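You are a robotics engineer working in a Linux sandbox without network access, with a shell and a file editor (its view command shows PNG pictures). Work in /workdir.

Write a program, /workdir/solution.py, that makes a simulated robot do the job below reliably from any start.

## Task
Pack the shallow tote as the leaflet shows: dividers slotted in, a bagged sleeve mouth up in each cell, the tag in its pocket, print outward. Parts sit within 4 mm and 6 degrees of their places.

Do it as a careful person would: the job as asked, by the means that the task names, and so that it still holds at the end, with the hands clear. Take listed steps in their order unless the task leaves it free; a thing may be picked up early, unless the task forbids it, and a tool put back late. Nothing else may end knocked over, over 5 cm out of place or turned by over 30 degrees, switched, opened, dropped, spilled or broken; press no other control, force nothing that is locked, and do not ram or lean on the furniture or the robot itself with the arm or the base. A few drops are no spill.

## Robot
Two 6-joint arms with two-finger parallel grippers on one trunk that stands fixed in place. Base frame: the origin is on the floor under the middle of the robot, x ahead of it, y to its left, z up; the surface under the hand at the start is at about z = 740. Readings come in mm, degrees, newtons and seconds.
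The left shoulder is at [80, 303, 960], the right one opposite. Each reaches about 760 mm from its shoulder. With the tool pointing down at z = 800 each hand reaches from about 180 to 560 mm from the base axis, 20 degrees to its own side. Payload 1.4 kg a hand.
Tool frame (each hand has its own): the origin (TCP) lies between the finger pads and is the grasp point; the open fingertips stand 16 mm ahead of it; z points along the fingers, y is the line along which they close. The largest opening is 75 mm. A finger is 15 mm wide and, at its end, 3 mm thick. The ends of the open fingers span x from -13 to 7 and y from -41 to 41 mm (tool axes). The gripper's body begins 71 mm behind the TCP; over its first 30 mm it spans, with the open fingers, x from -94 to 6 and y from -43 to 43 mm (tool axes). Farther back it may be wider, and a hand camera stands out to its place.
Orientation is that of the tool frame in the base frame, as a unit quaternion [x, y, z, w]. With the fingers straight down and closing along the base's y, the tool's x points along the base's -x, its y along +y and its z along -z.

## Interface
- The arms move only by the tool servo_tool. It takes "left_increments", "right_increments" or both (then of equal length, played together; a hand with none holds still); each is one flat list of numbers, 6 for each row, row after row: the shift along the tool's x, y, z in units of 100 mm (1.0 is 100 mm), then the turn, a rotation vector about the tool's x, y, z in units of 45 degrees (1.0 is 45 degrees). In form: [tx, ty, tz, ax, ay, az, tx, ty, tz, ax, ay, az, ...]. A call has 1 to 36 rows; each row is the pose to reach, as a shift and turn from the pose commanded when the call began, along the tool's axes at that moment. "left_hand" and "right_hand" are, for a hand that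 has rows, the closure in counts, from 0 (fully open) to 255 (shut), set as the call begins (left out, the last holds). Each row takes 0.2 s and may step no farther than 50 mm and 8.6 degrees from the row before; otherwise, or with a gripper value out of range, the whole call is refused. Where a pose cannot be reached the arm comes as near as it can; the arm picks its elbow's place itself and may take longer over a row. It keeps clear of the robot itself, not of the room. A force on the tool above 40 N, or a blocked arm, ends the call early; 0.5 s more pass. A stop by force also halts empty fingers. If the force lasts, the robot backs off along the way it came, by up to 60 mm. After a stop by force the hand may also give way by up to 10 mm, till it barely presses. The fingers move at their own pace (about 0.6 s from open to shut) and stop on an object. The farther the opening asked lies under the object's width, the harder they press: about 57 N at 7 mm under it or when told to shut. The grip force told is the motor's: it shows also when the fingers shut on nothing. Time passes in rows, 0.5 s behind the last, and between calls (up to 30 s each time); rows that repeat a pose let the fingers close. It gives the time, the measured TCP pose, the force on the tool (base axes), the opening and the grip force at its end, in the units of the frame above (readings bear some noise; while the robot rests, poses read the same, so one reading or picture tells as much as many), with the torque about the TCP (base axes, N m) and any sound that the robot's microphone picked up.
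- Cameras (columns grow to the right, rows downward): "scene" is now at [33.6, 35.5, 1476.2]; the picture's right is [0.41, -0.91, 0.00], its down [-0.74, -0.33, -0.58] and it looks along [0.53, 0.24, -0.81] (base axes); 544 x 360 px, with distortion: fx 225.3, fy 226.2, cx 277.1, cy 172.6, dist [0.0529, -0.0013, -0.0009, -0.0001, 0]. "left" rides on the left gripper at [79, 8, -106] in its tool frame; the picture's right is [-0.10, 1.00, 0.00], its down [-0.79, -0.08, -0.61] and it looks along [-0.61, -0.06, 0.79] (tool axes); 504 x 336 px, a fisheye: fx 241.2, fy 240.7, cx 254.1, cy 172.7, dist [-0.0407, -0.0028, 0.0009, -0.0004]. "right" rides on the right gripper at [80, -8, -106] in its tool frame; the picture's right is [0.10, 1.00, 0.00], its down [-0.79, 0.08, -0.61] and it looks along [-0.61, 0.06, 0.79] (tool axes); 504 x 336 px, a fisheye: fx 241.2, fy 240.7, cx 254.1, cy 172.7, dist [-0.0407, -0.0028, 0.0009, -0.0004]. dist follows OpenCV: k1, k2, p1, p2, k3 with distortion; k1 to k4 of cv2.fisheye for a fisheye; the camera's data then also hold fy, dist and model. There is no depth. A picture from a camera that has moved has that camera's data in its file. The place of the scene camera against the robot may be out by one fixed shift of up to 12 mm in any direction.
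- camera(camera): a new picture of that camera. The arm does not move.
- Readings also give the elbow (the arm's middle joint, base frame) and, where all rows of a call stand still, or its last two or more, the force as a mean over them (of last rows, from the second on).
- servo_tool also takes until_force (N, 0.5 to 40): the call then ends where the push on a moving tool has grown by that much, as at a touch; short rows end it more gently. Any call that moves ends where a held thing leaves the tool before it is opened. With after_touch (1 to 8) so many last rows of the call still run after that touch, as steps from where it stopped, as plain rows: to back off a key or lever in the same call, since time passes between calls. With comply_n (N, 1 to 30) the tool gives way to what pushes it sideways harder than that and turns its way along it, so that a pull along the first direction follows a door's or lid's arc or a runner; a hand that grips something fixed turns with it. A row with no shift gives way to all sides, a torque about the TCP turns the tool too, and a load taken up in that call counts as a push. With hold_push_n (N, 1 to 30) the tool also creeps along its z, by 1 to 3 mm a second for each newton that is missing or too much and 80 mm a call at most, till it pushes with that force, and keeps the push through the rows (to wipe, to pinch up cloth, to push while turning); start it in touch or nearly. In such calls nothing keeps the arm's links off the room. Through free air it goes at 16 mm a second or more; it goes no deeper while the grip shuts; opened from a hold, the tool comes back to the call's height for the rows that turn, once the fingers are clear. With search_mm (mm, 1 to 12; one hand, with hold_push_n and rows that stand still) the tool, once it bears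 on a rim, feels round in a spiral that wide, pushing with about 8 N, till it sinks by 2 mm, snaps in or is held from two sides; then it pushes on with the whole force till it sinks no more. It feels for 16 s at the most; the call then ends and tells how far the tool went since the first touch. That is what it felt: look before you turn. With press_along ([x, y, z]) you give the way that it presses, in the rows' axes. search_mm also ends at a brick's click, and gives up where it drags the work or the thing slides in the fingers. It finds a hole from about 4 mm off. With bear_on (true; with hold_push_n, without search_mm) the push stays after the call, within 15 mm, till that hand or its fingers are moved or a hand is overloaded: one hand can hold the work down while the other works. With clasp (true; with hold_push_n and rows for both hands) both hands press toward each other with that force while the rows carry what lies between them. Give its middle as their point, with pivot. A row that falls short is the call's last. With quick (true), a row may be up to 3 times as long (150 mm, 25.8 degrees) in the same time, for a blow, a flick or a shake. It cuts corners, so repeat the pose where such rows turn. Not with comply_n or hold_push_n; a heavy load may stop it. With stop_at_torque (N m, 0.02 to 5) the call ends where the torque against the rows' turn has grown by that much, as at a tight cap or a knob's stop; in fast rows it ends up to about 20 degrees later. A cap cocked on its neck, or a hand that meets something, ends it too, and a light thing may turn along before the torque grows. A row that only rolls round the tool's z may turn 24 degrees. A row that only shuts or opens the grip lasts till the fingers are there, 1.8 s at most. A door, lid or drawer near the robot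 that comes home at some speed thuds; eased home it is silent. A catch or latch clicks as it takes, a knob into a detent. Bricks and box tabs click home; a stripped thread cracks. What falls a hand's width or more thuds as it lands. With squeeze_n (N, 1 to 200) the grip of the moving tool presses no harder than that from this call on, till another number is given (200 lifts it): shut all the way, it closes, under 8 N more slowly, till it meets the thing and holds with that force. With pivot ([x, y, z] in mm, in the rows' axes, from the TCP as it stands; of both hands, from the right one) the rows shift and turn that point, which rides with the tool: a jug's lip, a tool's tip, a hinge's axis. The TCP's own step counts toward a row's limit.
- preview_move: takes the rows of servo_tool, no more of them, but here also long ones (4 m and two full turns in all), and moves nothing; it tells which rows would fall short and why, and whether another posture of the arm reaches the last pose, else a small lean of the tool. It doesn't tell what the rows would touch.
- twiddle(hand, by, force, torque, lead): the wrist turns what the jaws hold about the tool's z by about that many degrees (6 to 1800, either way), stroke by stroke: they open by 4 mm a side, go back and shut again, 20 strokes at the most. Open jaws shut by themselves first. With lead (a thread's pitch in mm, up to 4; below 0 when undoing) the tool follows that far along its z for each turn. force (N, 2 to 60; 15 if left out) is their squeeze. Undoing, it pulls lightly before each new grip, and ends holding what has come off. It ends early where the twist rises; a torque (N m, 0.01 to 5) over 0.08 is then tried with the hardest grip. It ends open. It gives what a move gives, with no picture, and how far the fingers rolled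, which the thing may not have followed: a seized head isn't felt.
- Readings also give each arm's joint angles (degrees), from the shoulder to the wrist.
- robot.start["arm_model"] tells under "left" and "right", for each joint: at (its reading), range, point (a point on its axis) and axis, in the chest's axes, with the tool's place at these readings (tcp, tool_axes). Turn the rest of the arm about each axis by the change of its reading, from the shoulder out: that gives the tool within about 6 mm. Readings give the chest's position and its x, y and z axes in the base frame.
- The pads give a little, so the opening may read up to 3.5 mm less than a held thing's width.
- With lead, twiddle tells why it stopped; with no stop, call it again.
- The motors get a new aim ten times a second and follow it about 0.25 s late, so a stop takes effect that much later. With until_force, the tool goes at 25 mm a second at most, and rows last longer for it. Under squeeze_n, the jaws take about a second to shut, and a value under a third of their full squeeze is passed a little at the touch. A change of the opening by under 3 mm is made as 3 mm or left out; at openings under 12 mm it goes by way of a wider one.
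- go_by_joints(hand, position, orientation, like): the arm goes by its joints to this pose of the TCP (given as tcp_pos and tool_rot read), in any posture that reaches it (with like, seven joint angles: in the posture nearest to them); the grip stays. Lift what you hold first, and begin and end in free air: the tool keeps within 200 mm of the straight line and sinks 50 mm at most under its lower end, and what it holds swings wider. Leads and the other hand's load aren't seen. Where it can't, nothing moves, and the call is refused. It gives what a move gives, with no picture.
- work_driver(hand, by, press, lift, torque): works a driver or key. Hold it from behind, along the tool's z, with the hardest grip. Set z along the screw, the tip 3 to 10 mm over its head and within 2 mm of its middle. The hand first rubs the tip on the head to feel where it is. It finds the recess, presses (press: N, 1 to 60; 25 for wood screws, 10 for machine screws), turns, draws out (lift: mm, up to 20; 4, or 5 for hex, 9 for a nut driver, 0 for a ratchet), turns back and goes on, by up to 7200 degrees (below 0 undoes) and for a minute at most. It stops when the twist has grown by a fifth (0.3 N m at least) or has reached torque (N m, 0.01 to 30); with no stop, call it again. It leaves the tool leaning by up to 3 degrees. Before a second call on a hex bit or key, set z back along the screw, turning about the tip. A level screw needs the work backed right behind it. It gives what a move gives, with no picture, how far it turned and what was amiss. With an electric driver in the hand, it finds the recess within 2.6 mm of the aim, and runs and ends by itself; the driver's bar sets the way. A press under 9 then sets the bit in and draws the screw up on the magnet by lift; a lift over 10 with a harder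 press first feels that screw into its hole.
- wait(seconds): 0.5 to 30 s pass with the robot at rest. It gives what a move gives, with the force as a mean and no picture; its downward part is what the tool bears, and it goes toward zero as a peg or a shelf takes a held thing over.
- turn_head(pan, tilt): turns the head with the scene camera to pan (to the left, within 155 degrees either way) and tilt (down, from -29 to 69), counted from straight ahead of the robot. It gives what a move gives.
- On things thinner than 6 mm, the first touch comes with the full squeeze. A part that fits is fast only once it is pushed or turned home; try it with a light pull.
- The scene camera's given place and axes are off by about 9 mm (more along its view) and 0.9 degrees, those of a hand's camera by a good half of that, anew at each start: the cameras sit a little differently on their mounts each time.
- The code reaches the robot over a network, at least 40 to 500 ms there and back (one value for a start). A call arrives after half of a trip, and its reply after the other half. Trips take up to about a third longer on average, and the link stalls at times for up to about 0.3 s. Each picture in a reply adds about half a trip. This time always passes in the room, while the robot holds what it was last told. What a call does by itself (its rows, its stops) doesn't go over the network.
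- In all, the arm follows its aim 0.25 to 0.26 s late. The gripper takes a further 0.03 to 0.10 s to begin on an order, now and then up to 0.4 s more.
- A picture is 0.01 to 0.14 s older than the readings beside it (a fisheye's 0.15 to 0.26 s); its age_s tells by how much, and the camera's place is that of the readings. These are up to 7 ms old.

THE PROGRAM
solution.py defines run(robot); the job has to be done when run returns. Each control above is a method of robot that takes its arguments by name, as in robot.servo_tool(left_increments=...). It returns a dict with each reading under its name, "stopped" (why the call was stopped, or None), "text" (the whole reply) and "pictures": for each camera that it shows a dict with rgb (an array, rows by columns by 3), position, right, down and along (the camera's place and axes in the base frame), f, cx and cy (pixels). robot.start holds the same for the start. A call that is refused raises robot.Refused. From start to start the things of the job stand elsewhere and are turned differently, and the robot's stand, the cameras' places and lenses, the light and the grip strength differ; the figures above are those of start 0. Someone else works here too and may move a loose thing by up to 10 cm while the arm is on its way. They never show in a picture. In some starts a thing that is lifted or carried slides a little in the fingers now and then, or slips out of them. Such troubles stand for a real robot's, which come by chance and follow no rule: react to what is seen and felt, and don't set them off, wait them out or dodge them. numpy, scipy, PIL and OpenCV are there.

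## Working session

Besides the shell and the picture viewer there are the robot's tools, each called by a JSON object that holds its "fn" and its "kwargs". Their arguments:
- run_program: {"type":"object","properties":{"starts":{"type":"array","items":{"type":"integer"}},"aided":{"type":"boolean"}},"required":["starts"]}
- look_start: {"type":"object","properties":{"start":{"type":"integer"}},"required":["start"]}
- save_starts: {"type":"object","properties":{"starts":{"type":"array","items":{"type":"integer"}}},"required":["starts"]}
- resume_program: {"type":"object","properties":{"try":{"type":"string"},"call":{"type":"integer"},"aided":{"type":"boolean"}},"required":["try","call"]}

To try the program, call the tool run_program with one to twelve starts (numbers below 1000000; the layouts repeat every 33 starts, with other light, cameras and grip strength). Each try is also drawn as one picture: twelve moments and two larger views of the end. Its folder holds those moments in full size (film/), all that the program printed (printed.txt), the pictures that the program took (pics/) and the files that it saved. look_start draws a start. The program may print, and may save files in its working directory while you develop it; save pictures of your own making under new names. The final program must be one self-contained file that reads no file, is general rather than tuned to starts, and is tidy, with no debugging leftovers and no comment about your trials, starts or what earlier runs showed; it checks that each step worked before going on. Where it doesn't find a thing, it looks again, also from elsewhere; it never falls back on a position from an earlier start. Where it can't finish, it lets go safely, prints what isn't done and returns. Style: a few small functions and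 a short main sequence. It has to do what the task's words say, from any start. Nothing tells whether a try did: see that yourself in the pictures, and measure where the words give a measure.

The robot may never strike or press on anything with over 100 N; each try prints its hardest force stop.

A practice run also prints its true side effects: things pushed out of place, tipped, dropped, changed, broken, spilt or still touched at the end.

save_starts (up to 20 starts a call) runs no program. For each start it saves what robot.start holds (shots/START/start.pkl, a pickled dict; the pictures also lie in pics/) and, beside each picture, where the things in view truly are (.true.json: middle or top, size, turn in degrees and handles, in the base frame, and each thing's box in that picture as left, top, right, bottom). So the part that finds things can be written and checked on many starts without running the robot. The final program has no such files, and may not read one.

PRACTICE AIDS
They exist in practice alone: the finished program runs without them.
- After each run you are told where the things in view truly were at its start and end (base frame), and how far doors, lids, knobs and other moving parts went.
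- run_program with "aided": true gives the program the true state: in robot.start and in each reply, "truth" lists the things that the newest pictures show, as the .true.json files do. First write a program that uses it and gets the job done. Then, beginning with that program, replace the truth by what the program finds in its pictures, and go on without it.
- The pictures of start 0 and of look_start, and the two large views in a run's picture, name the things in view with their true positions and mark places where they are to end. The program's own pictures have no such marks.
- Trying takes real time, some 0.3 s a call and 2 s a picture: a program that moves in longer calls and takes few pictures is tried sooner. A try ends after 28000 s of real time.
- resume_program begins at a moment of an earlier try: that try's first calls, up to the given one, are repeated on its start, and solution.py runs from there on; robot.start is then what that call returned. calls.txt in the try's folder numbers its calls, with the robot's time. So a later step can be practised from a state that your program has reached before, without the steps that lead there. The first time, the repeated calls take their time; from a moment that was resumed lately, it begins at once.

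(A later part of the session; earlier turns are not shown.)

```bash
cd /workdir; cat src/e_find.py src/f_bench.py
```

```text
# ---------------------------------------------------------------- finding things afresh

MAP_X, MAP_Y, MAP_STEP = np.arange(130., 830., 2.), np.arange(-640., 800., 2.), 2.
MAP = grid(MAP_X, MAP_Y).reshape(len(MAP_X), len(MAP_Y), 2)


def top_view(shot, camera, clear, height):
    """The picture and its clear part, redrawn on a level map at this height over the table."""
    points = np.concatenate([MAP, np.full(MAP.shape[:2] + (1,), TABLE + height)], -1)
    pixels = shot.project(apply(inv(camera), points))
    return sample(shot.rgb, pixels), sample(clear, pixels) > .99


def blob_places(mask, length, width):
    """(x, y, yaw) of the blobs in a map, the one most like a given rectangle first."""
    mask = cv2.morphologyEx(mask.astype(np.uint8), cv2.MORPH_CLOSE, np.ones((5, 5), np.uint8))
    blobs = []
    for contour in cv2.findContours(mask, cv2.RETR_EXTERNAL, cv2.CHAIN_APPROX_SIMPLE)[0]:
        corners = cv2.boxPoints(cv2.minAreaRect(contour))[:, ::-1] * MAP_STEP + MAP[0, 0]
        short, long = sorted(np.diff(corners[:3], axis=0), key=norm)
        misfit = abs(norm(long) - length) + abs(norm(short) - width)
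        if misfit < length / 2:
            blobs.append((misfit, [*corners.mean(0), angle_of(*long)]))
    return [np.array(place) for _, place in sorted(blobs)]


def tote_guesses(shot, camera):
    rgb, clear = top_view(shot, camera, shot.clear, .75 * RIM)
    return blob_places(clear & (is_blue(rgb) > 0), 315., 215.)[:2]


def relief(image):
    """How far a map stands out from its wider surroundings."""
    return blur(image, 1.) - cv2.medianBlur(np.clip(image + .5, 0, 255).astype(np.uint8), 45)


def stand_guesses(shot, camera):
    """Where the stand may be, going by the yellow divider in it."""
    rgb, clear = top_view(shot, camera, shot.clear, 42.)
    places = blob_places(clear & (yellowness(rgb) > 20.) & (relief(yellowness(rgb)) > 12.), LONG.size[X], 20.)[:3]
    return [np.r_[(on_table(place + [0, 0, flip]) @ inv(LONG.clip))[:2, 3], place[2] + flip] for place in places for flip in (0, 180)]


def table_edge(shot, camera, axis, side, inner, span, unseen):
    """Where the first long line crosses an axis, going to one side from an inner point."""
    tones = blur(np.log(top_view(shot, camera, shot.clear, 0.)[0] + 20.), 1.)
    steps = np.moveaxis(norm(np.gradient(tones, axis=axis), axis=-1), axis, 0)
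    along, across = (MAP_X, MAP_Y) if axis == X else (MAP_Y, MAP_X)
    columns = np.flatnonzero((across > span[0]) & (across < span[1]))
    rows = np.arange(len(along))[:, None, None] + np.linspace(-.06, .06, 13)[:, None] * (columns - columns.mean())
    line = np.percentile(steps[np.clip(rows.round().astype(int), 0, len(along) - 1), columns], 30, axis=-1).max(1)
    outward = side * (along - inner)
    strong = (line > max(.012, 4 * np.median(line))) & (outward > -5.)
    return along[(line * (abs(outward - outward[strong].min() - 8.) < 12.)).argmax()] if strong.any() else unseen


def leaflet_front(shot, camera, clear, tote):
    """The least x of the long edges behind the tote at which something pale begins, or 0."""
    rgb, clear = top_view(shot, camera, clear, 0.)
    tones = np.log(rgb + 20.)
    steps = (np.roll(tones, -4, 0) - np.roll(tones, 4, 0)).min(-1)
    edges = (steps > .15) & np.roll(clear, -4, 0) & np.roll(clear, 4, 0) & (MAP[..., X] > tote[X]) & (abs(MAP[..., Y] - tote[Y]) < 350.)
    boxes = cv2.connectedComponentsWithStats(edges.astype(np.uint8))[2][1:]
    return min([MAP_X[row] for _, row, width, _, _ in boxes if width * MAP_STEP > 120.], default=0.)


def sleeve_spots(shot, camera, clear, tote):
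    """(x, y, strength) of the small pale spots on the table that the tote stands on, the strongest first."""
    rgb, clear = top_view(shot, camera, clear, SLEEVE_HEIGHT / 2)
    tones = np.log(rgb + 20.)
    table = np.median(tones[clear & (is_blue(rgb) == 0) & (abs(norm(MAP - tote[:2], axis=-1) - 200.) < 40.)], 0)
    grey = np.ptp(blur(tones, 2.) - table, axis=-1) < .2
    pale = blur(np.clip(relief(100. * tones.mean(-1) - 300.), 0., 20.) * (clear & grey), 6.)
    (xx, xy), (_, yy) = (np.gradient(part) for part in np.gradient(pale))
    roundness = -36. * ((xx + yy) / 2 + np.hypot((xx - yy) / 2, xy))
    ring = turn(Z, np.arange(0., 360., 10.))[:, :2, 0] * 44. / MAP_STEP
    spots = []
    for cell in np.argwhere((pale == cv2.dilate(pale, np.ones((21, 21), np.uint8))) & (pale > 5.)):
        around = sample(tones, (cell + ring)[:, ::-1]) - table
        level = around.mean(1)
        plain = (np.ptp(around, axis=1) < .12) & (abs(level - np.median(level)) < .15) & (abs(level - .1) < .5)
        spots.append([*MAP[tuple(cell)], plain.mean() * np.sqrt(pale[tuple(cell)] * max(roundness[tuple(cell)], 0.))])
    spots = np.array(spots).reshape(-1, 3)
    return spots[np.argsort(-spots[:, 2])]


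def match_sleeve(shot, camera, pose, is_hidden):
    """Shifts a sleeve's pose over the table to where the picture follows its lines best. Gives a score and that pose."""
    tones, lines = np.log(brightness(shot.rgb) + 20.), sleeve_lines(apply(inv(pose), camera[:3, 3]))
    weight = lines[:, 6] * ~is_hidden(apply(pose, lines[:, :3]))
    for sigma, steps in ((1.1, np.arange(-21., 22., 1.5)), (.6, np.arange(-1.5, 1.6, .5))):
        trials = shift(*grid(steps, steps).T) @ pose
        pixels, ahead = (shot.project(apply(inv(camera) @ pose, lines[:, :3] + step)) for step in (0., lines[:, 3:6]))
        slopes = np.dstack(np.gradient(blur(tones, sigma))[::-1]) * shot.clear[..., None]
        slopes, way = sample(slopes, shot.project(apply(inv(camera) @ trials, lines[:, :3]))), unit(ahead - pixels)
        across, along = abs(slopes[..., X] * way[:, Y] - slopes[..., Y] * way[:, X]), abs((slopes * way).sum(-1))
        scores = (across - along) / (.015 + norm(slopes, axis=-1)) @ weight / np.sqrt(170. * max(weight.clip(0.).sum(), 50.))
        pose = trials[scores.argmax()]
    return scores.max(), pose


def pocket_evidence(shot, pose):
    """How much the bulges in the tote's outline speak for a pocket on its -y side rather than its +y side, in mm."""
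    eye, blue, evidence = inv(pose)[:3, 3], solid_blue(shot.rgb), 0.
    along, out, level = np.arange(-105., 106., 5.), np.arange(-14., 22.), RIM / 2
    y, z = np.array([[TOTE_HALF[Y], TOTE_HALF[Y], 105., 106.], [RIM, FOOT, 50., FOOT]])
    for side in (-1, 1):
        wall, pocket = (side * eye[Y] + (y - side * eye[Y]) * (eye[Z] - level) / (eye[Z] - z)).reshape(2, 2).max(1)
        pixels = shot.project(apply(pose, grid(along, side * (wall + out), [level]))).reshape(len(along), -1, 2)
        extent = np.where(sample(shot.clear, pixels).min(1) > .99, sample(blue, pixels).sum(1) / 100., np.nan)
        left, middle, right = (np.median(extent[abs(along - x) < 16.]) for x in (-90., 0., 90.))
        if pocket > wall + 5. and abs(left - right) < 8.:
            evidence -= side * np.nan_to_num(np.clip(middle - (left + right) / 2, 0., pocket - wall) - (pocket - wall) / 2)
    return evidence


# ---------------------------------------------------------------- room to move

Block = namedtuple('Block', 'pose half rounding')
ARM_RADII = np.array([65., 60., 60., 60., 65., 65., 40., 50.])


def block(pose, low, high, rounding=0.):
    low, high = np.array(low, float), np.array(high, float)
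    return Block(pose @ shift(*(low + high) / 2), (high - low) / 2, rounding)


FIXTURES = [block(np.eye(4), DECK_LOW, DECK_HIGH), block(np.eye(4), [0., -2000., 0.], [2000., 2000., TABLE - 1.])]


def part_block(part, pose):
    x, y, height = part.size * [.5, .5, 1.]
    return block(pose, [-x, -y, -height], [x, y, 0.], y)


def tote_blocks(tote, steps):
    """The tote's walls and pocket, and the parts of these steps in their seats."""
    corners = ([TOTE_INSIDE[X], -TOTE_WALL[Y], 0.], [-TOTE_WALL[X], TOTE_INSIDE[Y], 0.])
    walls = [block(tote @ turn(Z, flip), corner, [*TOTE_WALL, RIM]) for flip in (0., 180.) for corner in corners]
    return walls + [block(tote, [-45., -109., 0.], [45., -97., 51.])] + [part_block(part, tote @ seat) for part, seat in steps]


def gripper_balls(opening):
    """Centres and radii of balls that fill the fingers, the gripper's body and its camera."""
    z = np.array([14.5, 8., 1., -6., -14., -23., -33., -44., -55.])
    radius = np.interp(-z, [-14., 2., 14., 30., 55.], [1.2, 2.6, 3.7, 7., 12.])
    back = np.interp(-z, [-13., 5., 20., 70.], [-4.7, -19.9, -29.3, -65.])
    fingers = [np.c_[x, side * (opening / 2 + radius), z, radius] for x in np.linspace(7. - radius, back + radius, 4) for side in (1, -1)]
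    body = grid([-72., -44., -16.], [-22., 22.], [-92.], [22.])
    return np.vstack(fingers + [body, [[35., 0., -118., 18.], [79., -10., -110., 20.], [79., 10., -110., 20.]]])


def clearance(tools, opening, blocks):
    """The gripper's distance from the nearest block, for each tool pose."""
    balls = gripper_balls(opening)
    nearest = np.full(tools.shape[:-2], np.inf)
    for pose, half, rounding in blocks:
        beyond = abs(apply(inv(pose) @ tools, balls[:, :3])) - half + [rounding, rounding, 0.]
        level = norm(np.maximum(beyond[..., :2], 0.), axis=-1) + np.minimum(beyond[..., :2].max(-1), 0.) - rounding
        gap = np.hypot(np.maximum(level, 0.), np.maximum(beyond[..., Z], 0.)) + np.minimum(np.maximum(level, beyond[..., Z]), 0.)
        nearest = np.minimum(nearest, (gap - balls[:, 3]).min(-1))
    return nearest


def hidden(blocks, eye, points):
    """Which of the points a block hides from the eye."""
    poses, halves = inv(np.array([b.pose for b in blocks])), np.array([b.half for b in blocks])[:, None] - .6
    start, end = apply(poses, [eye]), apply(poses, points)
    crossings = np.array([(side * halves - start) / (end - start + 1e-9) for side in (-1, 1)])
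    enter, leave = crossings.min(0).max(-1), crossings.max(0).min(-1)
    return ((enter < leave) & (enter < 1.) & (leave > 0.)).any(0)


def arm_balls(hand, tool):
    """Centres of the balls that cover an arm, from the elbow to the fingers."""
    _, elbow, wrist, flange, _ = arm_frames(hand, inverse(hand, tool)[0])
    links = np.stack([elbow, (elbow + wrist) / 2, wrist, flange], -3)[..., :3, 3]
    return np.concatenate([links, apply(tool, [[-45., 30., -85.], [-45., -30., -85.], [70., 0., -115.], [-10., 0., -25.]])], -2)


def arms_gap(hand, tools, other_tools):
    own, other = arm_balls(hand, tools), arm_balls(OTHER[hand], other_tools)
    return (norm(own[..., None, :] - other[..., None, :, :], axis=-1) - ARM_RADII[:, None] - ARM_RADII).min((-1, -2))


def arm_hulls(hand, tool, opening):
    """Point sets whose hulls cover an arm in another camera's picture."""
    cubes = [centre + box_points([-45.] * 3, [45.] * 3) for centre in arm_balls(hand, tool)[:4]]
    gripper = gripper_hulls(opening) + [box_points([-70., -35., -170.], [100., 35., -95.])]
    return [np.vstack(cubes[:3]), np.vstack(cubes[2:])] + [apply(tool, points) for points in gripper]


# ---------------------------------------------------------------- the robot at its table

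SLIDE = np.array([1.5, .1, 1.5, .1, 1., .1])


class Bench:
    """The robot, what it knows of the table before it, and how far the job has come."""

    def __init__(self, robot):
        self.robot, self.belief = robot, Belief(robot.start)
        self.arms = {hand: Arm(robot, self.belief, hand) for hand in HANDS}
        self.todo, self.placed = list(STEPS), []
        self.in_stand = [LONG, *CROSSES, TAG]
        self.loose = []                         # poses of the sleeves on the table
        self.known = []                         # the same, as they were when a sleeve was last handled
        self.missed = []                        # spots that held no sleeve
        self.stray = None                       # pose in the tote of the next part, if it lies there out of its seat
        self.tracked = self.holder = None       # the part last seen, and the hand that holds it
        self.bounds = None                      # the low and the high corner of the free part of the table
        self.sleeves_hand = None                # the hand on whose side the sleeves lie, across the tote from the stand
        self.busy = False                       # a part has been taken and not yet seen in its new place

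    @property
    def tote(self):
        return self.belief.pose('tote')

    @property
    def part(self):
        return self.belief.pose('part')

    @property
    def grasp(self):
        """The holding tool's pose in the frame of what it holds."""
        return inv(self.part) @ self.arms[self.holder].tool

    def stand_blocks(self, without=None):
        stand = self.belief.pose('stand')
        return [block(stand, [*-STAND_HALF, 0.], [*STAND_HALF, STAND_TOP])] + [
            part_block(part, stand @ part.clip) for part in self.in_stand if part is not without]

    def blocks(self, without=None):
        sleeves = [part_block(SLEEVE, pose) for pose in self.loose if pose is not without]
        return tote_blocks(self.tote, self.placed) + self.stand_blocks(without) + sleeves + FIXTURES

    def look(self, camera):
        """A new picture, with the robot's own arms masked."""
        shot, hulls = Shot(camera, self.robot.camera(camera=camera)['pictures'][camera]), []
        if camera in HANDS:
            self.belief.moved(camera, shot.told @ inv(self.belief.mount[camera]))
        for hand, arm in self.arms.items():
            own = [apply(arm.tool, points) for points in gripper_hulls(arm.opening)]
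            hulls += own if hand == camera else arm_hulls(hand, arm.tool, arm.opening)
        shot.clear = shot.without([apply(inv(self.belief.camera(shot)), points) for points in hulls])
        return shot

    def track(self, part, anchor, pose, sigma):
        self.tracked = part
        self.belief.track(anchor, pose, sigma)

    def visible(self, name, model):
        """A thing's model, less the edges that something hides."""
        pose, blocks = self.belief.pose(name), self.blocks()
        if self.holder and name != 'part':
            blocks.append(part_block(self.tracked, self.part))

        def edges(eye):
            rows = model.edges(eye)
            return rows[~hidden(blocks, apply(pose, eye), apply(pose, rows[:, :3]))]

        return model._replace(edges=edges)

    def see(self, shot, name, lenient=True):
        """Finds a thing about where it was. A hand's camera may also allow for a shift of it, or for play in the arm."""
        def observe(model, **options):
            return self.belief.observe(shot, name, self.visible(name, model), **options)

        lenient = lenient and shot.camera in HANDS
        if name == 'part':
            doubts = [(name, 5. * SLIDE if self.holder else [10., 10., 1., 1., 1., 0.])] * lenient
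            return any(observe(model, doubts=doubts) or observe(model, evenness=0.) for model in self.tracked.models)
        doubts = [(name, [8., 8., 3.]), ((shot.camera, 'play'), [.5] * 6), ((shot.camera, 'offset'), [.4] * 6)] * lenient
        seen = observe(TOTE_MODEL if name == 'tote' else stand_model(self.in_stand), doubts=doubts)
        if seen and name == 'tote' and shot.camera in HANDS:
            observe(INNER_RIM_MODEL, evenness=0.)
        return seen

    def match(self, shot, sleeve):
        """How well a picture shows a sleeve that rests like this near by, and its pose there."""
        camera = self.belief.camera(shot)
        return match_sleeve(shot, camera, sleeve, partial(hidden, self.blocks(), camera[:3, 3]))

    def find(self, name, shots):
        """Sees the tote or the stand in one of these pictures at least."""
        self.belief.loosen(name, [.3, .3, .1])
        if not any([self.see(shot, name) for shot in shots]):
            raise Trouble(f'the {name} is not where it was')

    def travel(self, hand, goal):
        """Goes to a pose over the things on the table, sending the other arm away if it is in the way."""
        arm, other = self.arms[hand], self.arms[OTHER[hand]]
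        if norm(untwist(inv(goal) @ arm.tool)) < 15. and goal[Z, 3] > TRAVEL_HEIGHT:
            return
        height = TRAVEL_HEIGHT + (30. if self.holder == hand and self.tracked is TAG else 0.)
        poses = route(hand, arm.tool, goal, height)
        gap = arms_gap(hand, poses, other.tool).min()
        if gap < 60. and self.holder != other.hand:
            retreat = route(other.hand, other.tool, rest_pose(other.hand))
            if arms_gap(other.hand, retreat, arm.tool).min() > gap:
                other.follow(retreat)
        arm.follow(poses)

    def rest(self):
        """Takes both arms out of the way. The one that was stopped last goes last."""
        for hand in sorted(HANDS, key=lambda hand: self.arms[hand].stopped_at):
            self.travel(hand, rest_pose(hand))

    def close_on(self, hand, part, pose, grasp):
        """Grips the part that stands at this pose, and follows it from then on."""
        arm = self.arms[hand]
        arm.grip(part.name, part.size[Y])
        off_centre = untwist(grasp @ inv(arm.tool) @ pose) * [1, 0, 1, 0, 1, 0]
        self.track(part, hand, inv(grasp) @ twist(off_centre), [2., .3, 2., .4, 1., .3])
        self.holder, self.stray, self.busy = hand, None, True

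    def carry(self, poses, step=SLOW, learn=.5):
        """Takes the held part through these poses in the tote's frame."""
        self.arms[self.holder].move(self.tote @ np.array(poses) @ self.grasp, step, learn)

    def release(self, rise):
        arm, self.holder = self.arms[self.holder], None
        self.belief.track(None, self.part, [1.] * 6)
        arm.set_opening(loose_grip(self.tracked))
        arm.rise(rise)
```

```bash
cd /workdir; cat src/g_survey.py src/h_plan.py
```

```text
# ---------------------------------------------------------------- looking round

HEAD_POSES = ((8., 56.), (24., 52.), (-10., 52.))
FARTHEST_PICK = 680.
LEAST_MATCH = .22


def calibrate(bench):
    """Finds how each hand's camera sits, from the fingers in its picture."""
    for hand, arm in bench.arms.items():
        bench.belief.observe(Shot(hand, bench.robot.start['pictures'][hand]), hand, finger_model(arm.opening))


def look_across(bench, hand, pose, keep_clear_of=(), angles=(30., 40., 50.), distances=(300., 360., 420., 480.)):
    """Takes a hand's camera to where it sees a frame's origin from near by and about along its y. Tells if it could."""
    heading, angle, distance = grid(np.arange(0., 360., 10.), angles, distances).T
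    sight = downward(heading, angle)[:, :3, Z]
    eyes = pose[:3, 3] - distance[:, None] * sight
    tools = shift(*eyes.T) @ downward(heading, angle - 18.) @ shift(*-bench.belief.mount[hand][:3, 3])
    others = np.array([bench.arms[OTHER[hand]].tool, *keep_clear_of])
    usable = (room(hand, tools) > 15.) & (norm(eyes[:, :2], axis=1) > 200.) & (eyes[:, X] > 100.)
    usable &= arms_gap(hand, tools[:, None], others).min(1) > 30.
    for index in np.argsort(-(abs(sight @ pose[:3, Y]) + .2) / distance):
        if usable[index] and arms_gap(hand, route(hand, bench.arms[hand].tool, tools[index]), others[0]).min() > 25.:
            bench.travel(hand, tools[index])
            return True
    return False


def look_down_on(bench, point):
    """A picture of a point in the tote, taken from above by the nearer hand."""
    hand = nearer_hand(point)
    bench.travel(OTHER[hand], rest_pose(OTHER[hand]))
    if not look_across(bench, hand, shift(*point) @ turn(X, 90.), (), (10., 20., 30., 40.), (235., 270., 320., 400.)):
        raise Trouble('the tote is too far off to look into')
    shot = bench.look(hand)
    bench.find('tote', [shot])
    return shot


def best_guess(bench, shot, name, model, guesses, sigma=(12., 12., 3.)):
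    """Takes the guess at a thing's place from which the most of its outline is found. Tells if it held."""
    def trial(guess):
        belief = copy.deepcopy(bench.belief)
        belief.reset(name, guess, sigma)
        return belief

    def found(guess):
        fit = trial(guess).fit(shot, name, model)
        return fit.found * fit.even_share

    best = trial(max(guesses, key=found)) if len(guesses) else None
    if best and best.observe(shot, name, model._replace(least_share=.8 * model.least_share), 1.):
        bench.belief.mean, bench.belief.cov = best.mean, best.cov
        return True
    return False


def find_tote(bench, shot):
    """Finds the tote afresh. Of its two turns, the one nearer to its last is taken."""
    guesses = tote_guesses(shot, bench.belief.camera(shot))
    flips = [180. * (abs(wrap(guess[2] - bench.belief['tote'][2])) > 90.) for guess in guesses]
    return best_guess(bench, shot, 'tote', TOTE_MODEL, [guess + [0., 0., flip] for guess, flip in zip(guesses, flips)])


def find_stand(bench, shot):
    """Finds the stand by the yellow divider or, once that is out, round its last place."""
    search = partial(best_guess, bench, shot, 'stand', stand_model(bench.in_stand))
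    if any(part is LONG for part in bench.in_stand):
        return search(stand_guesses(shot, bench.belief.camera(shot)))
    steps, last = np.arange(-105., 106., 30.), bench.belief['stand']
    return search([last]) or search(last + grid(steps, steps, [-10., 0., 10.])) or not bench.in_stand


def find_pocket(bench, overview):
    """Turns the tote's frame so that the pocket is toward -y, looking along the long walls until that is plain."""
    evidence = pocket_evidence(overview, bench.belief.relative(overview, 'tote')[0])
    views = [(hand, bench.tote @ shift(0., y, 25.) @ turn(Z, 90.)) for hand in HANDS for y in (-140., 140.)]
    for hand, wall in sorted(views, key=lambda view: norm(view[1][:3, 3] - arm_base(view[0]))):
        if look_across(bench, hand, wall):
            shot = bench.look(hand)
            if bench.see(shot, 'tote'):
                evidence += pocket_evidence(shot, bench.belief.relative(shot, 'tote')[0])
                if abs(evidence) > 4.5:
                    break
    if abs(evidence) < 1.:
        raise Trouble("the tote's pocket was not seen")
    if evidence < 0:
        bench.belief.mean[bench.belief.index['tote']] += [0., 0., 180.]


def open_table(bench, shot):
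    """The clear part of a picture, less the tote and the stand."""
    stand = apply(bench.belief.pose('stand'), box_points([*-STAND_HALF - 5., 0.], [*STAND_HALF + 5., 48.]))
    tote = apply(bench.tote, box_points([*-TOTE_HALF, 0.], [*TOTE_HALF, RIM]))
    return shot.without([apply(inv(bench.belief.camera(shot)), points) for points in (stand, tote)])


def outline(half, count=2):
    """Points round a level rectangle."""
    steps = np.linspace(-1., 1., count)
    return np.vstack([grid(steps, [-1., 1.], [0.]), grid([-1., 1.], steps, [0.])]) * [*half, 0.]


def find_bounds(bench, shot):
    """Finds the corners of the free part of the table."""
    edge = partial(table_edge, shot, bench.belief.camera(shot))
    tote = apply(bench.tote, outline(TOTE_HALF))
    things = np.vstack([tote, apply(bench.belief.pose('stand'), outline(STAND_HALF))])
    low, high = things.min(0), things.max(0)
    front = edge(X, -1., low[X], (-350., 450.), low[X])
    back = max(*tote[:, X], leaflet_front(shot, bench.belief.camera(shot), open_table(bench, shot), bench.belief['tote']) - 25.)
    depth = front + 30., front + 400.
    right, left = edge(Y, -1., low[Y] - 60., depth, low[Y] - 450.), edge(Y, 1., high[Y] + 60., depth, high[Y] + 450.)
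    bench.bounds = np.array([[front, right], [back, left]])


def known_sleeve(bench, spot):
    return next((pose for pose in bench.known if norm(spot[:2] - middle_of(pose)[:2]) < 25.), None)


def find_sleeves(bench, shot):
    """Lists the likeliest spots of the sleeves on the table. One that seems just out of reach is sought at its edge."""
    def likelihood(spot):
        near_known = any(norm(spot[:2] - pose[:2, 3]) < 130. for pose in bench.loose + [bench.part])
        return spot[2] * (1. + 2. * near_known) / (1. + sum(norm(spot[:2] - missed) < 25. for missed in bench.missed))

    def standing(spot):
        pose = known_sleeve(bench, spot)
        pose = upright_sleeve(spot) if pose is None else pose
        reach = pose[:2, 3] - arm_base(nearer_hand(spot))[:2]
        return shift(*unit(reach) * min(FARTHEST_PICK - norm(reach), 0.)) @ pose

    (front, right), (_, left) = bench.bounds
    spots = [spot for spot in sleeve_spots(shot, bench.belief.camera(shot), open_table(bench, shot), bench.belief['tote'])
             if spot[X] > front and right + 10. < spot[Y] < left - 10.
             and norm(spot[:2] - arm_base(nearer_hand(spot))[:2]) < FARTHEST_PICK + 50.]
    off_table = bench.tracked is SLEEVE and (bench.holder is not None or bench.stray is not None)
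    count = sum(step.part is SLEEVE for step in bench.todo) - off_table
    bench.loose = [standing(spot) for spot in sorted(spots, key=likelihood, reverse=True)[:count]]


def inspect(bench, sleeve):
    """Looks at a loose sleeve from several sides, to learn whether it is there and how it rests."""
    bench.loose = [pose for pose in bench.loose if pose is not sleeve]
    spot, views = middle_of(sleeve), []
    hand, poses = nearer_hand(spot), resting_poses(spot)
    bench.travel(OTHER[hand], rest_pose(OTHER[hand]))
    for heading in (0., 60., 120.):
        if look_across(bench, hand, shift(*spot) @ turn(Z, heading), (), (25., 35., 45.), (225., 270., 320.)):
            shot = bench.look(hand)
            views.append([bench.match(shot, pose) for pose in poses])
    if not views:
        return bench.loose.append(sleeve)
    scores = np.mean([[score for score, _ in view] for view in views], 0)
    best = (scores + .02 * is_upright(poses)).argmax()
    if scores[best] < LEAST_MATCH:
        return bench.missed.append(spot[:2])
    bench.loose.append(np.median([view[best][1] for view in views], 0))
    bench.known.append(bench.loose[-1])


def find_stray(bench):
    """Looks whether the part that has gone from a hand stands in the tote."""
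    part, lost = bench.tracked, bench.part
    if gap_to(bench.tote, TOTE_HALF, lost[None, :3, 3])[0] < 60.:
        shot = look_down_on(bench, np.r_[lost[:2, 3], TABLE + SLEEVE_HEIGHT])
        seats = [step.seat @ shift(y=y) for step in bench.todo if step.part is part for y in (0., -12., 12.)]
        bench.track(part, 'tote', np.eye(4), [1.] * 6)
        if best_guess(bench, shot, 'part', part.models[0], untwist(np.array(seats)), [6., 6., 2., 2., 2., .5]):
            bench.stray = inv(bench.tote) @ bench.part


def survey(bench):
    """Finds the things on the table with the head's camera, turning it if they are not found."""
    bench.rest()
    for pan, tilt in HEAD_POSES:
        bench.robot.turn_head(pan=pan, tilt=tilt)
        shot = bench.look('scene')
        if find_tote(bench, shot) and find_stand(bench, shot):
            if bench.bounds is None:
                bench.sleeves_hand = 'left' if bench.belief['stand'][Y] < bench.belief['tote'][Y] else 'right'
                find_pocket(bench, shot)
                find_bounds(bench, shot)
            return find_sleeves(bench, shot)
    raise Trouble('the tote and the stand were not both found')


# ---------------------------------------------------------------- choosing how to take and to place a part

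Way = namedtuple('Way', 'hand grasp seat merit')
Pick = namedtuple('Pick', 'hand grasp opening least_gap sleeve pose merit')
ENOUGH_ROOM, AMPLE_ROOM = 12., 24.
FLAT_OPENING, WALL_OPENING, SLEEVE_OPENINGS = 24., 32., (70., 63., 57.)
YAWS = np.arange(0., 360., 15.)


def loose_grip(part):
    """An opening that just frees a part."""
    return part.size[Y] + 10.


def room_over(hand, tools, height=70.):
    """The room to reach a pose and to rise from it."""
    return np.minimum(room(hand, tools), room(hand, shift(z=height) @ tools))


def flat_source(bench, part):
    """The thing in which a flat part waits, and its pose there."""
    return ('stand', part.clip) if bench.stray is None or part is not bench.todo[0].part else ('tote', bench.stray)


def ways(bench, ahead=0):
    """The ways to do a coming step that keep the gripper clear of things, wherever the tote may stand."""
    part, seat = bench.todo[ahead]
    holding = bench.holder and ahead == 0
    seats, options = seat @ turn(Z, part.turns), np.array([bench.grasp]) if holding else part.grasps
    gaps = clearance(seats[:, None] @ options, loose_grip(part), tote_blocks(np.eye(4), bench.placed + bench.todo[:ahead]))
    found = []
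    for hand in [bench.holder] if holding else HANDS:
        usable, merits = gaps > min(1.5, gaps.max() - 1.), 5. * np.minimum(gaps, 8.)
        if part is not SLEEVE and not holding:
            source, pose = flat_source(bench, part)
            picks = bench.belief.pose(source) @ pose @ options
            reach = room_over(hand, picks, 45.)
            usable &= (reach > ENOUGH_ROOM) & (clearance(picks, FLAT_OPENING, bench.stand_blocks(part)) > 2.)
            merits += np.minimum(reach, 40.)
        found += [Way(hand, options[j], seats[i], merits[i, j]) for i, j in np.argwhere(usable)]
    return found


def ranked_ways(bench):
    """The ways to do the next step with the tote where it is, the best first."""
    rated = [(room_over(way.hand, bench.tote @ way.seat @ way.grasp), way) for way in ways(bench)]
    rated.sort(key=lambda pair: -min(pair[0], 50.) - pair[1].merit)
    usable = [way for reach, way in rated if reach > (0. if bench.holder else ENOUGH_ROOM)]
    if not usable:
        raise Trouble(f"the {bench.todo[0].part.name}'s seat is out of reach")
    return usable


def sleeve_pick(bench, hand, grasp, sleeve):
    """How best to reach a sleeve with this grasp, or None. In a cell, the fingers may brush the walls if they must."""
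    poses = sleeve @ turn(Z, YAWS)
    reach = room_over(hand, poses @ grasp, 60.)
    poses, reach = poses[reach > ENOUGH_ROOM], reach[reach > ENOUGH_ROOM]
    choices = [(opening, 2.5) for opening in SLEEVE_OPENINGS] + [(min(SLEEVE_OPENINGS), -4.)] * (bench.stray is not None)
    for opening, least_gap in choices if len(poses) else ():
        tools, blocks = poses @ grasp, bench.blocks(without=sleeve)
        gap, roll = clearance(tools, opening, blocks), abs(inverse(hand, tools)[0][:, -1])
        unseen = hidden(blocks, sleeve[:3, 3], apply(shift(z=40.) @ tools, [HAND_CAMERA])[:, 0])
        merit = np.minimum(reach, 40.) + 3. * np.minimum(gap, 15.) - .1 * roll - 25. * unseen + opening - 70. - 100. * abs(tools[:, Z, Y])
        merit[gap < least_gap] = -np.inf
        if merit.max() > -np.inf:
            return Pick(hand, grasp, opening, least_gap, sleeve, poses[merit.argmax()], merit.max())


def next_sleeves(bench):
    """The sleeve that is astray in the tote, or else those on the table, the farthest from the sleeves' hand first."""
    base = arm_base(bench.sleeves_hand)
    return [bench.tote @ bench.stray] if bench.stray is not None else sorted(bench.loose, key=lambda pose: -norm(pose[:3, 3] - base))


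def direct_pick(bench):
    """A pick that ends in the next cell, or None."""
    options = list({(way.hand, way.grasp.tobytes()): way for way in ranked_ways(bench)}.values())
    for least_merit in (55., -np.inf):
        for sleeve in filter(is_upright, next_sleeves(bench)):
            picks = [sleeve_pick(bench, way.hand, way.grasp, sleeve) for way in options]
            picks = [pick for pick in picks if pick and pick.merit > least_merit]
            if picks:
                return max(picks, key=lambda pick: pick.merit)


def table_picks(bench, sleeve):
    """The ways to take a sleeve that is only to be set down elsewhere on the table, the best first."""
    picks = [sleeve_pick(bench, hand, grasp, sleeve) for hand in HANDS for grasp in (TABLE_GRASPS if is_upright(sleeve) else FALLEN_GRASPS)]
    return sorted(filter(None, picks), key=lambda pick: -pick.merit + 60. * pick.grasp[Z, Z])


def hemmed_in(bench):
    """The sleeves that stand close by the tote, if one is to be taken from the table next and the gripper can get at none."""
    wanted = bench.todo[0].part is SLEEVE and not bench.holder and bench.stray is None
    if not wanted or any(table_picks(bench, sleeve) for sleeve in bench.loose):
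        return []
    return [sleeve[:2, 3] for sleeve in bench.loose if gap_to(bench.tote, TOTE_HALF, sleeve[None, :2, 3])[0] < 80.]


def parking_place(bench, pick, totes):
    """How to set a picked sleeve down within easy reach, clear of the tote in all these poses; or None.

    Where the grasp does not let it stand upright, it is laid on its side for a second grasp.
    """
    spots = grid(*map(np.arange, bench.bounds[0] + 55., bench.bounds[1] - [20., 55.], (15., 15.)))
    awkward = np.maximum(abs(norm(spots - arm_base(bench.sleeves_hand)[:2], axis=1) - 380.) - 120., 0.)
    others = np.array([pose[:2, 3] for pose in bench.loose if pose is not pick.sleeve] + [[0., 0.]])
    free = np.minimum(norm(spots[:, None] - others, axis=-1).min(1) - 30., np.minimum(
        gap_to(totes, TOTE_HALF, spots).min(0), gap_to(bench.belief.pose('stand'), STAND_HALF, spots)))
    merit = 8. * np.minimum(free, 80.) - 10. * awkward - norm(spots - pick.pose[:2, 3], axis=1)
    usable, tilt = (awkward < 70.) & (free > 45.), 90. * (pick.grasp[Z, Z] > -.6)
    for spot in spots[usable][np.argsort(-merit[usable])]:
        for heading in angle_of(*spot - arm_base(pick.hand)[:2]) + np.array([90., -90.] if tilt else [0.]):
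            if place := sleeve_pick(bench, pick.hand, pick.grasp, tipped_sleeve(spot, heading, tilt)):
                return place


# ---------------------------------------------------------------- choosing where to drag the tote

Drag = namedtuple('Drag', 'hand grip totes whole_path')
NEVER = 1e4
WALL_GRIPS = np.vstack([shift(x, y, 52.) @ turn(Z, 90. * (abs(x) > 140.)) @ grasps([0.], 0., (0., 12., 24.)) for x, y in np.vstack([
    grid([-104., 104.], [-94., 94.]), grid([-34.5, 34.5], [94.]), grid([-144., 144.], [-44., 44.])])])


def gap_to(poses, half, spots):
    """Level distances of spots from a rectangle in each of these poses."""
    beyond = abs(apply(inv(poses), np.c_[spots[:, :2], np.zeros(len(spots))])[..., :2]) - half
    return norm(np.maximum(beyond, 0.), axis=-1) + np.minimum(beyond.max(-1), 0.)


def standing_room(bench, totes):
    """How far the tote is from the table's front and right edge, from its back and left edge, and from the stand."""
    corners = apply(totes, outline(TOTE_HALF))[..., :2]
    stand = gap_to(totes, TOTE_HALF, apply(bench.belief.pose('stand'), outline(STAND_HALF, 12))).min(-1, keepdims=True)
    return np.concatenate([corners.min(-2) - bench.bounds[0], bench.bounds[1] + [8., 0.] - corners.max(-2), stand - 22.], -1)


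def in_reach(bench, ahead, totes, margin):
    """Whether a coming step can be done with the tote in each of these poses."""
    choosing_sleeve = bench.todo[ahead].part is SLEEVE and not (bench.holder and ahead == 0)
    reached = np.zeros(len(totes), bool)
    for way in ways(bench, ahead):
        if not choosing_sleeve or way.hand == bench.sleeves_hand:
            reached[~reached] = room_over(way.hand, totes[~reached] @ (way.seat @ way.grasp)) > margin
    return reached


def sleeves_in_the_way(bench, totes):
    """For each pose of the tote, which of the loose sleeves it comes too near."""
    spots = np.array(bench.loose).reshape(-1, 4, 4)[:, :2, 3]
    return gap_to(totes, TOTE_HALF, spots) < np.minimum(gap_to(bench.tote, TOTE_HALF, spots) - 2., SLEEVE_RADIUS + 22.)


def best_drag(bench, path):
    """The hand and the grip on a wall that take the tote farthest along a path."""
    free_hands = [hand for hand in HANDS if hand != bench.holder]
    tools = path[:, None] @ WALL_GRIPS
    usable = (clearance(tools[0], WALL_OPENING, bench.blocks()) > 2.5) & (clearance(tools, WALL_OPENING, bench.stand_blocks()) > 2.5)
    reach = np.minimum.accumulate([room_over(hand, tools, 50.) * usable for hand in free_hands], axis=1)
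    length = (reach > ENOUGH_ROOM).sum(1)
    merit = 100. * length + np.clip(reach[:, -1], 0., 40.) + np.minimum(clearance(tools[0], WALL_OPENING, bench.blocks()), 10.)
    hand, grip = np.unravel_index(merit.argmax(), merit.shape)
    return Drag(free_hands[hand], WALL_GRIPS[grip], path[:length[hand, grip]], path)


def tote_ways(bench):
    """The poses that the tote can be dragged to, the effort for each, and the pose from which each is reached."""
    cells = grid(np.arange(-16, 17), np.arange(-20, 21), np.arange(-25, 26))
    totes = on_table(bench.belief['tote'] + cells * [15., 15., 7.5])
    passable = (standing_room(bench, totes) > np.minimum(standing_room(bench, bench.tote) - 2., [-25., 0., 0., 0., 0.])).all(1)
    cells, totes = cells[passable], totes[passable]
    tolls = [25. if table_picks(bench, sleeve) and not bench.holder else NEVER for sleeve in bench.loose]
    toll = sleeves_in_the_way(bench, totes) @ np.array(tolls)
    a, b = cKDTree(cells).query_pairs(1.8, output_type='ndarray').T
    links = coo_matrix((17. * norm(cells[a] - cells[b], axis=1) + np.maximum(toll[a], toll[b]), (a, b)), (len(cells),) * 2)
    return totes, *dijkstra(links, False, norm(cells, axis=1).argmin(), True)


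def plan_drag(bench):
    """A drag toward the place where the most of the next steps can be done for the least work."""
    totes, effort, previous = tote_ways(bench)
    worth, alive = np.zeros(len(totes)), (effort > 0.) & (effort < NEVER) & (standing_room(bench, totes) > 0.).all(1)
    if spots := hemmed_in(bench):
        alive &= gap_to(totes, TOTE_HALF, np.array(spots)).max(1) > 90.
    for ahead in range(len(bench.todo)):
        alive[alive] = in_reach(bench, ahead, totes[alive], AMPLE_ROOM)
        worth += 60. * alive
    goals = np.flatnonzero(worth)
    for goal in goals[np.argsort((effort - worth - 200. * alive)[goals])][:60]:
        path = [goal]
        while previous[path[0]] >= 0:
            path.insert(0, previous[path[0]])
        drag = best_drag(bench, totes[path])
        if len(drag.totes) > min(len(path) - 1, 3):
            return drag
    raise Trouble('the tote cannot be brought within reach')
```

```bash
cd /workdir; cat dev/log.py dev/tip.py dev/build.py dev/ed.py dev/endcheck.py
```

```text
import pickle as _pk, time as _tm, sys as _sys
np.set_printoptions(precision=2, suppress=True, linewidth=220, formatter=dict(float=lambda v: '%g' % (round(v, 2) + 0.)))
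_logf = open('log.txt', 'w')
_N = dict(shot=0, fit=0, calls=0, t0=_tm.time(), clock=0.)
def log(*a):
    print('[%d t%.0f]' % (_N['calls'], _N['clock']), *a, file=_logf, flush=True)
class _Proxy:
    def __init__(s, robot): s._r = robot; s.start = robot.start; s.Refused = robot.Refused; s.truth = robot.start.get('truth')
    def __getattr__(s, name):
        f = getattr(s._r, name)
        def call(**k):
            _N['calls'] += 1
            r = f(**k)
            _N['clock'] = r.get('clock', _N['clock'])
            if name == 'camera':
                _N['shot'] += 1; _N['last'] = r.get('truth')
                r['pictures'][k['camera']]['n'] = _N['calls']
                _pk.dump((k['camera'], r['pictures'][k['camera']], r.get('truth')), open('shot%03d.pkl' % _N['calls'], 'wb'))
            elif r.get('stopped') or 'hear' in r.get('text', '').lower() or 'sound' in r.get('text', '').lower():
                log('REPLY', name, r.get('stopped'), '|', r['text'][:30].replace('\n', ' '), {k: v for k, v in r.items() if 'sound' in k or 'hear' in k})
            return r
        return call
_fit_edges = fit_edges
def fit_edges(shot, model, pose, prior):
    fit = _fit_edges(shot, model, pose, prior)
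    _N.setdefault('fits', []).append((fit, pose, prior, model))
    return fit
_observe = Belief.observe
def _obs(self, shot, name, model, *a, **k):
    _N['fits'] = []; cov = self.cov
    ok = _observe(self, shot, name, model, *a, **k)
    fs = _N['fits']; wide = len(fs) > 1 and (not ok or fs[1][0].found > 1.15 * fs[0][0].found + 4 or fs[0][0].share < model.least_share or fs[0][0].surprise > 3.8)
    fit, pose, prior, model = fs[int(wide)]
    n = shot.picture.get('n', 0); _N['fit'] += 1
    extra = self[name].round(1) if name in ('tote', 'stand') else ''
    b = _N.get('bench')
    if name == 'part' and b:
        rel = inv(self.pose('tote')) @ self.pose('part'); part, seat = min([s for s in STEPS if s.part is b.tracked], key=lambda s: norm((s.seat - rel)[:2, 3]))
        seats = seat @ turn(Z, part.turns); e = untwist(inv(seats) @ rel); e = e[abs(e[:, 5]).argmin()]
        extra = 'seat %s' % e.round(1) if norm(e[:2]) < 40 else 'at %s' % self.pose('part')[:3, 3].round(1)
    tr = _N.get('last') or []
    if name == 'part' and b and tr:
        P = self.pose('part') @ shift(z=-b.tracked.size[Z] / 2); c = P[:3, 3]
        t = min(tr, key=lambda t: norm(t['centre'] - c) + 1e3 * (b.tracked.name.split()[0] not in t['name']))
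        to = [q for q in tr if 'blue tote' in q['name']]
        d = c - t['centre']
        if to and not isinstance(extra, str): pass
        if to and extra.startswith('seat'):
            d = d - ((self.pose('tote') @ shift(0, -4, 30))[:3, 3] - to[0]['centre']); d = P[:3, :3].T @ d
        extra += ' err %s tilt %s/%.0f' % (d.round(0), t['tilt'], np.degrees(np.arccos(min(1, P[2, 2]))))
    log('f%d' % _N['fit'], shot.camera[0], name, ('ok' if ok else 'FAIL') + (' W(%d)' % fs[0][0].found if wide else ''), fit.found, '%.2f/%.2f' % (fit.share, fit.even_share), fit.offset.round(1), 'm%.1f' % np.sqrt(fit.offset @ inv(prior) @ fit.offset), extra)
    final = pose @ twist(fit.offset)
    _pk.dump(dict(n=n, name=name, ok=ok, pose=pose, prior=prior, fit=tuple(fit), edges=model.edges(inv(final)[:3, 3]), clear=np.packbits(shot.clear > .5), camera=self.camera(shot),
                  joints=dict(self.joints), mean=self.mean.copy(), feature=model.feature.__name__, tote=self.pose('tote'), done=len(b.placed) if b else 0, held=bool(b and b.holder)), open('fit%03d.pkl' % _N['fit'], 'wb'))
    return ok
Belief.observe = _obs
_binit = Bench.__init__
def _bi(self, robot):
    _binit(self, robot); _N['bench'] = self
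Bench.__init__ = _bi
def _traced(name):
    f = globals()[name]
    def g(*a, **k):
        log('==', name, 'step', len(_N['bench'].placed))
        try: return f(*a, **k)
        except Trouble as t:
            log('!!', name, t)
            if not getattr(t, 'told', 0): t.told = 1; print('t%.0f' % _N['clock'], 'step', len(_N['bench'].placed), name, t)
            raise
    globals()[name] = g
for _n in 'take_flat insert_flat slot_in slide_into_pocket take_sleeve set_in_cell drag_tote recover set_down plan_drag find_stray survey check_seated check_sleeves'.split():
    if _n in globals(): _traced(_n)
_match = Bench.match
def _mt(self, shot, sleeve):
    r = _match(self, shot, sleeve); _N.setdefault('m', []).append((shot, r, self.belief.camera(shot), _N.get('last'))); return r
Bench.match = _mt
_inspect = inspect
def inspect(bench, sleeve):
    _N['m'] = []; log('== inspect', middle_of(sleeve).round()); n = len(bench.loose)
    _inspect(bench, sleeve)
    S = np.array([m[1][0] for m in _N['m']]).reshape(-1, 38)
    tr = [t for m in _N['m'][::38] for t in m[3] or [] if 'sleeve' in t['name']]
    t = min(tr, key=lambda t: norm(t['centre'] - middle_of(sleeve))) if tr else dict(tilt=None, centre=None)
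    for m in _N['m'][::38]:
        _N.setdefault('views', []).append(dict(picture=m[0].picture, cam=m[0].camera, clear=np.packbits(m[0].clear > .5), camera=m[2], pose=bench.loose[-1] if len(bench.loose) == n else sleeve, truth=m[3], tote=bench.tote))
    _pk.dump(_N.get('views', []), open('views.pkl', 'wb'))
    P = bench.loose[-1] if len(bench.loose) == n else None
    if len(S):
        a = S.mean(0); k = a[2:].argmax()
        msg = ('inspect', len(S), 'views: up %.2f inv %.2f lying %.2f (rev %.2f)' % (a[0], a[1], a[2 + k], a[2 + (k + 18) % 36]), '->', None if P is None else (middle_of(P).round(), round(np.degrees(np.arccos(P[2, 2])))), 'truth', t['centre'], t['tilt'])
    else: msg = ('inspect: no views',)
    log(*msg); print('t%.0f' % _N['clock'], *msg)
_follow = Arm.follow
def _fol(self, poses, learn=.5):
    try:
        _follow(self, poses, learn)
    finally:
        e = self.tool[:3, 3] - poses[-1][:3, 3]
        log('mv', self.hand[0], len(poses), poses[-1][:3, 3].round(0), 'miss', e.round(1), untwist(inv(poses[-1]) @ self.tool)[3:].round(1), 'room %.0f' % room(self.hand, np.array(poses)).min(), 'w', self.opening, '' if learn else 'c')
Arm.follow = _fol
_grip = Arm.set_opening
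def _gr(self, *a, **k):
    r = _grip(self, *a, **k); log('grip', self.hand, float(a[0]), self.opening); return r
Arm.set_opening = _gr
def _score(robot):
    if robot.truth is None: return
    tr = robot.camera(camera='scene')['truth']; g = lambda n: [t for t in tr if n in t['name']]
    to = g('blue tote')
    if not to: return
    T = on_table([*to[0]['centre'][:2], to[0]['yaw']]) @ shift(0, 4.); out = []
    for part, seat in STEPS:
        c = (T @ seat @ shift(z=-part.size[Z] / 2)); ts = g(part.name)
        t = min(ts, key=lambda t: norm(t['centre'] - c[:3, 3])) if ts else None
        out.append('%.1f%s' % (norm(t['centre'] - c[:3, 3]), '/%d' % t['tilt'] if t['tilt'] else '') if t else '?')
    print('errors', ' '.join(out))
_pe = pocket_evidence
def pocket_evidence(shot, pose):
    e = _pe(shot, pose); log('pocket', shot.camera, round(float(e), 1)); return e
if 'run' in globals():
    _run = run
    def run(robot):
        try:
            _p = _Proxy(robot); _run(_p); _score(_p)
        finally:
            print('calls', _N['calls'], 'shots', _N['shot'], 'clock', _N['clock'], 'real %.0f' % (_tm.time() - _N['t0']))
def _tip(bench, sleeve, leans, tilt, far=380.):
    picks=[sleeve_pick(bench,h,g,sleeve) for h in HANDS for g in side_grasps(*leans)]
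    for pick in sorted(filter(None,picks),key=lambda p:-p.merit):
        spots = grid(*map(np.arange, bench.bounds[0] + 55., bench.bounds[1] - [20., 55.], (15., 15.)))
        awkward = np.maximum(abs(norm(spots - arm_base(pick.hand)[:2], axis=1) - far) - 60., 0.)
        others = np.array([pose[:2, 3] for pose in bench.loose if pose is not pick.sleeve] + [[0., 0.]])
        free = np.minimum(norm(spots[:, None] - others, axis=-1).min(1) - 30., np.minimum(gap_to(bench.tote, TOTE_HALF, spots), gap_to(bench.belief.pose('stand'), STAND_HALF, spots)))
        merit = 8. * np.minimum(free, 60.) - 10. * awkward - .3*norm(spots - pick.pose[:2, 3], axis=1)
        for spot in spots[np.argsort(-merit)][:60]:
            for heading in angle_of(*spot - arm_base(pick.hand)[:2]) + _rng.permutation(np.arange(0., 360., 30.)):
                place=sleeve_pick(bench,pick.hand,pick.grasp,tipped_sleeve(spot,heading,tilt))
                if place:
                    take_sleeve(bench,pick); set_down(bench,place); return place.sleeve
    raise Trouble('cannot tip')
def _spoil(bench):
    global _rng
    _rng=np.random.default_rng(int(abs(bench.belief['tote'][0])*10)); bad=[]
    for k,s in enumerate(sorted(bench.loose,key=lambda p:abs(norm(p[:2,3]-arm_base('left')[:2])-380))[:2]):
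        s=next(p for p in bench.loose if norm(p-s)<30)
        s=_tip(bench,s,(51.,-39.),90.,380. if k==0 else _rng.uniform(300,520))
        if k==0:
            try: s=_tip(bench,s,(141.,-129.,130.,-140.),180.)
            except Trouble as t: print(t)
        bad.append(s); print('spoilt',middle_of(s).round(),round(np.degrees(np.arccos(s[2,2]))))
    bench.known=[p for p in bench.loose if is_upright(p)]
def _right(bench):
    for _ in range(6):
        bad=[p for p in bench.loose if not is_upright(p)]
        if not bad: return
        park_sleeve(bench,bad,bench.tote[None])
def run(robot):
    robot=_Proxy(robot); bench=Bench(robot); calibrate(bench); persist(bench,survey)
    try:
        try: _spoil(bench)
        except Trouble as t: print('spoiling:',t)
        recover(bench); persist(bench,_right)
    except Trouble as t: print('trouble',t)
    bench.rest(); print('end',[(t['centre'],t['tilt']) for t in robot.camera(camera='scene')['truth'] if t['tilt']>3 and 'sleeve' in t['name']])
"""usage: build.py [extra dev files...]  -> /workdir/solution.py and /workdir/dev/sol.py (importable, no extras)"""
import sys,glob
body=''.join(open(f).read() for f in sorted(glob.glob('/workdir/src/[a-z]_*.py')))
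open('/workdir/dev/sol.py','w').write(body)
if sys.argv[1:]!=['-']:
    open('/workdir/solution.py','w').write(body+''.join('\n\n'+open('/workdir/dev/'+f).read() for f in sys.argv[1:]))
def sub(f,*pairs):
    p=f if f.startswith('/') else '/workdir/src/'+f; s=open(p).read()
    for a,b in zip(pairs[::2],pairs[1::2]):
        assert a in s,(f,a); s=s.replace(a,b)
    open(p,'w').write(s)
def between(f,a,b,new):
    p=f if f.startswith('/') else '/workdir/src/'+f; s=open(p).read(); i=s.index(a); j=s.index(b,i+1) if b else len(s)
    open(p,'w').write(s[:i]+new+s[j:])
"""stdin lines: start | tote x y yaw | long x y yaw | 3 x (cross x y yaw) | tag x y yaw | 8 x (sleeve x y)"""
import sys, numpy as np
seats=dict(long=[(0,0)],cross=[(0,0),(69,0),(-69,0)],tag=[(0,-102.2)],sleeve=[(x,y) for x in(-104,-34.5,34.5,104) for y in(-44.5,44.5)])
for line in sys.stdin:
    if not line.strip(): continue
    f=[np.array(p.split(),float) for p in line.split('|')]
    x,y,a=f[1]; c,s=np.cos(np.radians(a)),np.sin(np.radians(a)); R=np.array([[c,-s],[s,c]]); o=np.array([x,y])+R@[0,4]
    out=[];worst=0;wa=0
    for name,rows,k,turn,mod in(('long',f[2],3,0,180),('cross',f[3],3,90,180),('tag',f[4],3,0,360),('sleeve',f[5],2,0,0)):
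        used=set()
        for r in rows.reshape(-1,k):
            p=R.T@(r[:2]-o); d=np.linalg.norm(np.array(seats[name])-p,axis=1); used.add(d.argmin()); out.append('%.1f'%d.min()); worst=max(worst,d.min())
            if mod: wa=max(wa,abs((r[2]-a-turn+mod/2)%mod-mod/2))
        assert len(used)==len(seats[name]),(f[0],name)
    print(int(f[0][0]),'worst %.1f mm, %d deg:'%(worst,wa),' '.join(out))
```

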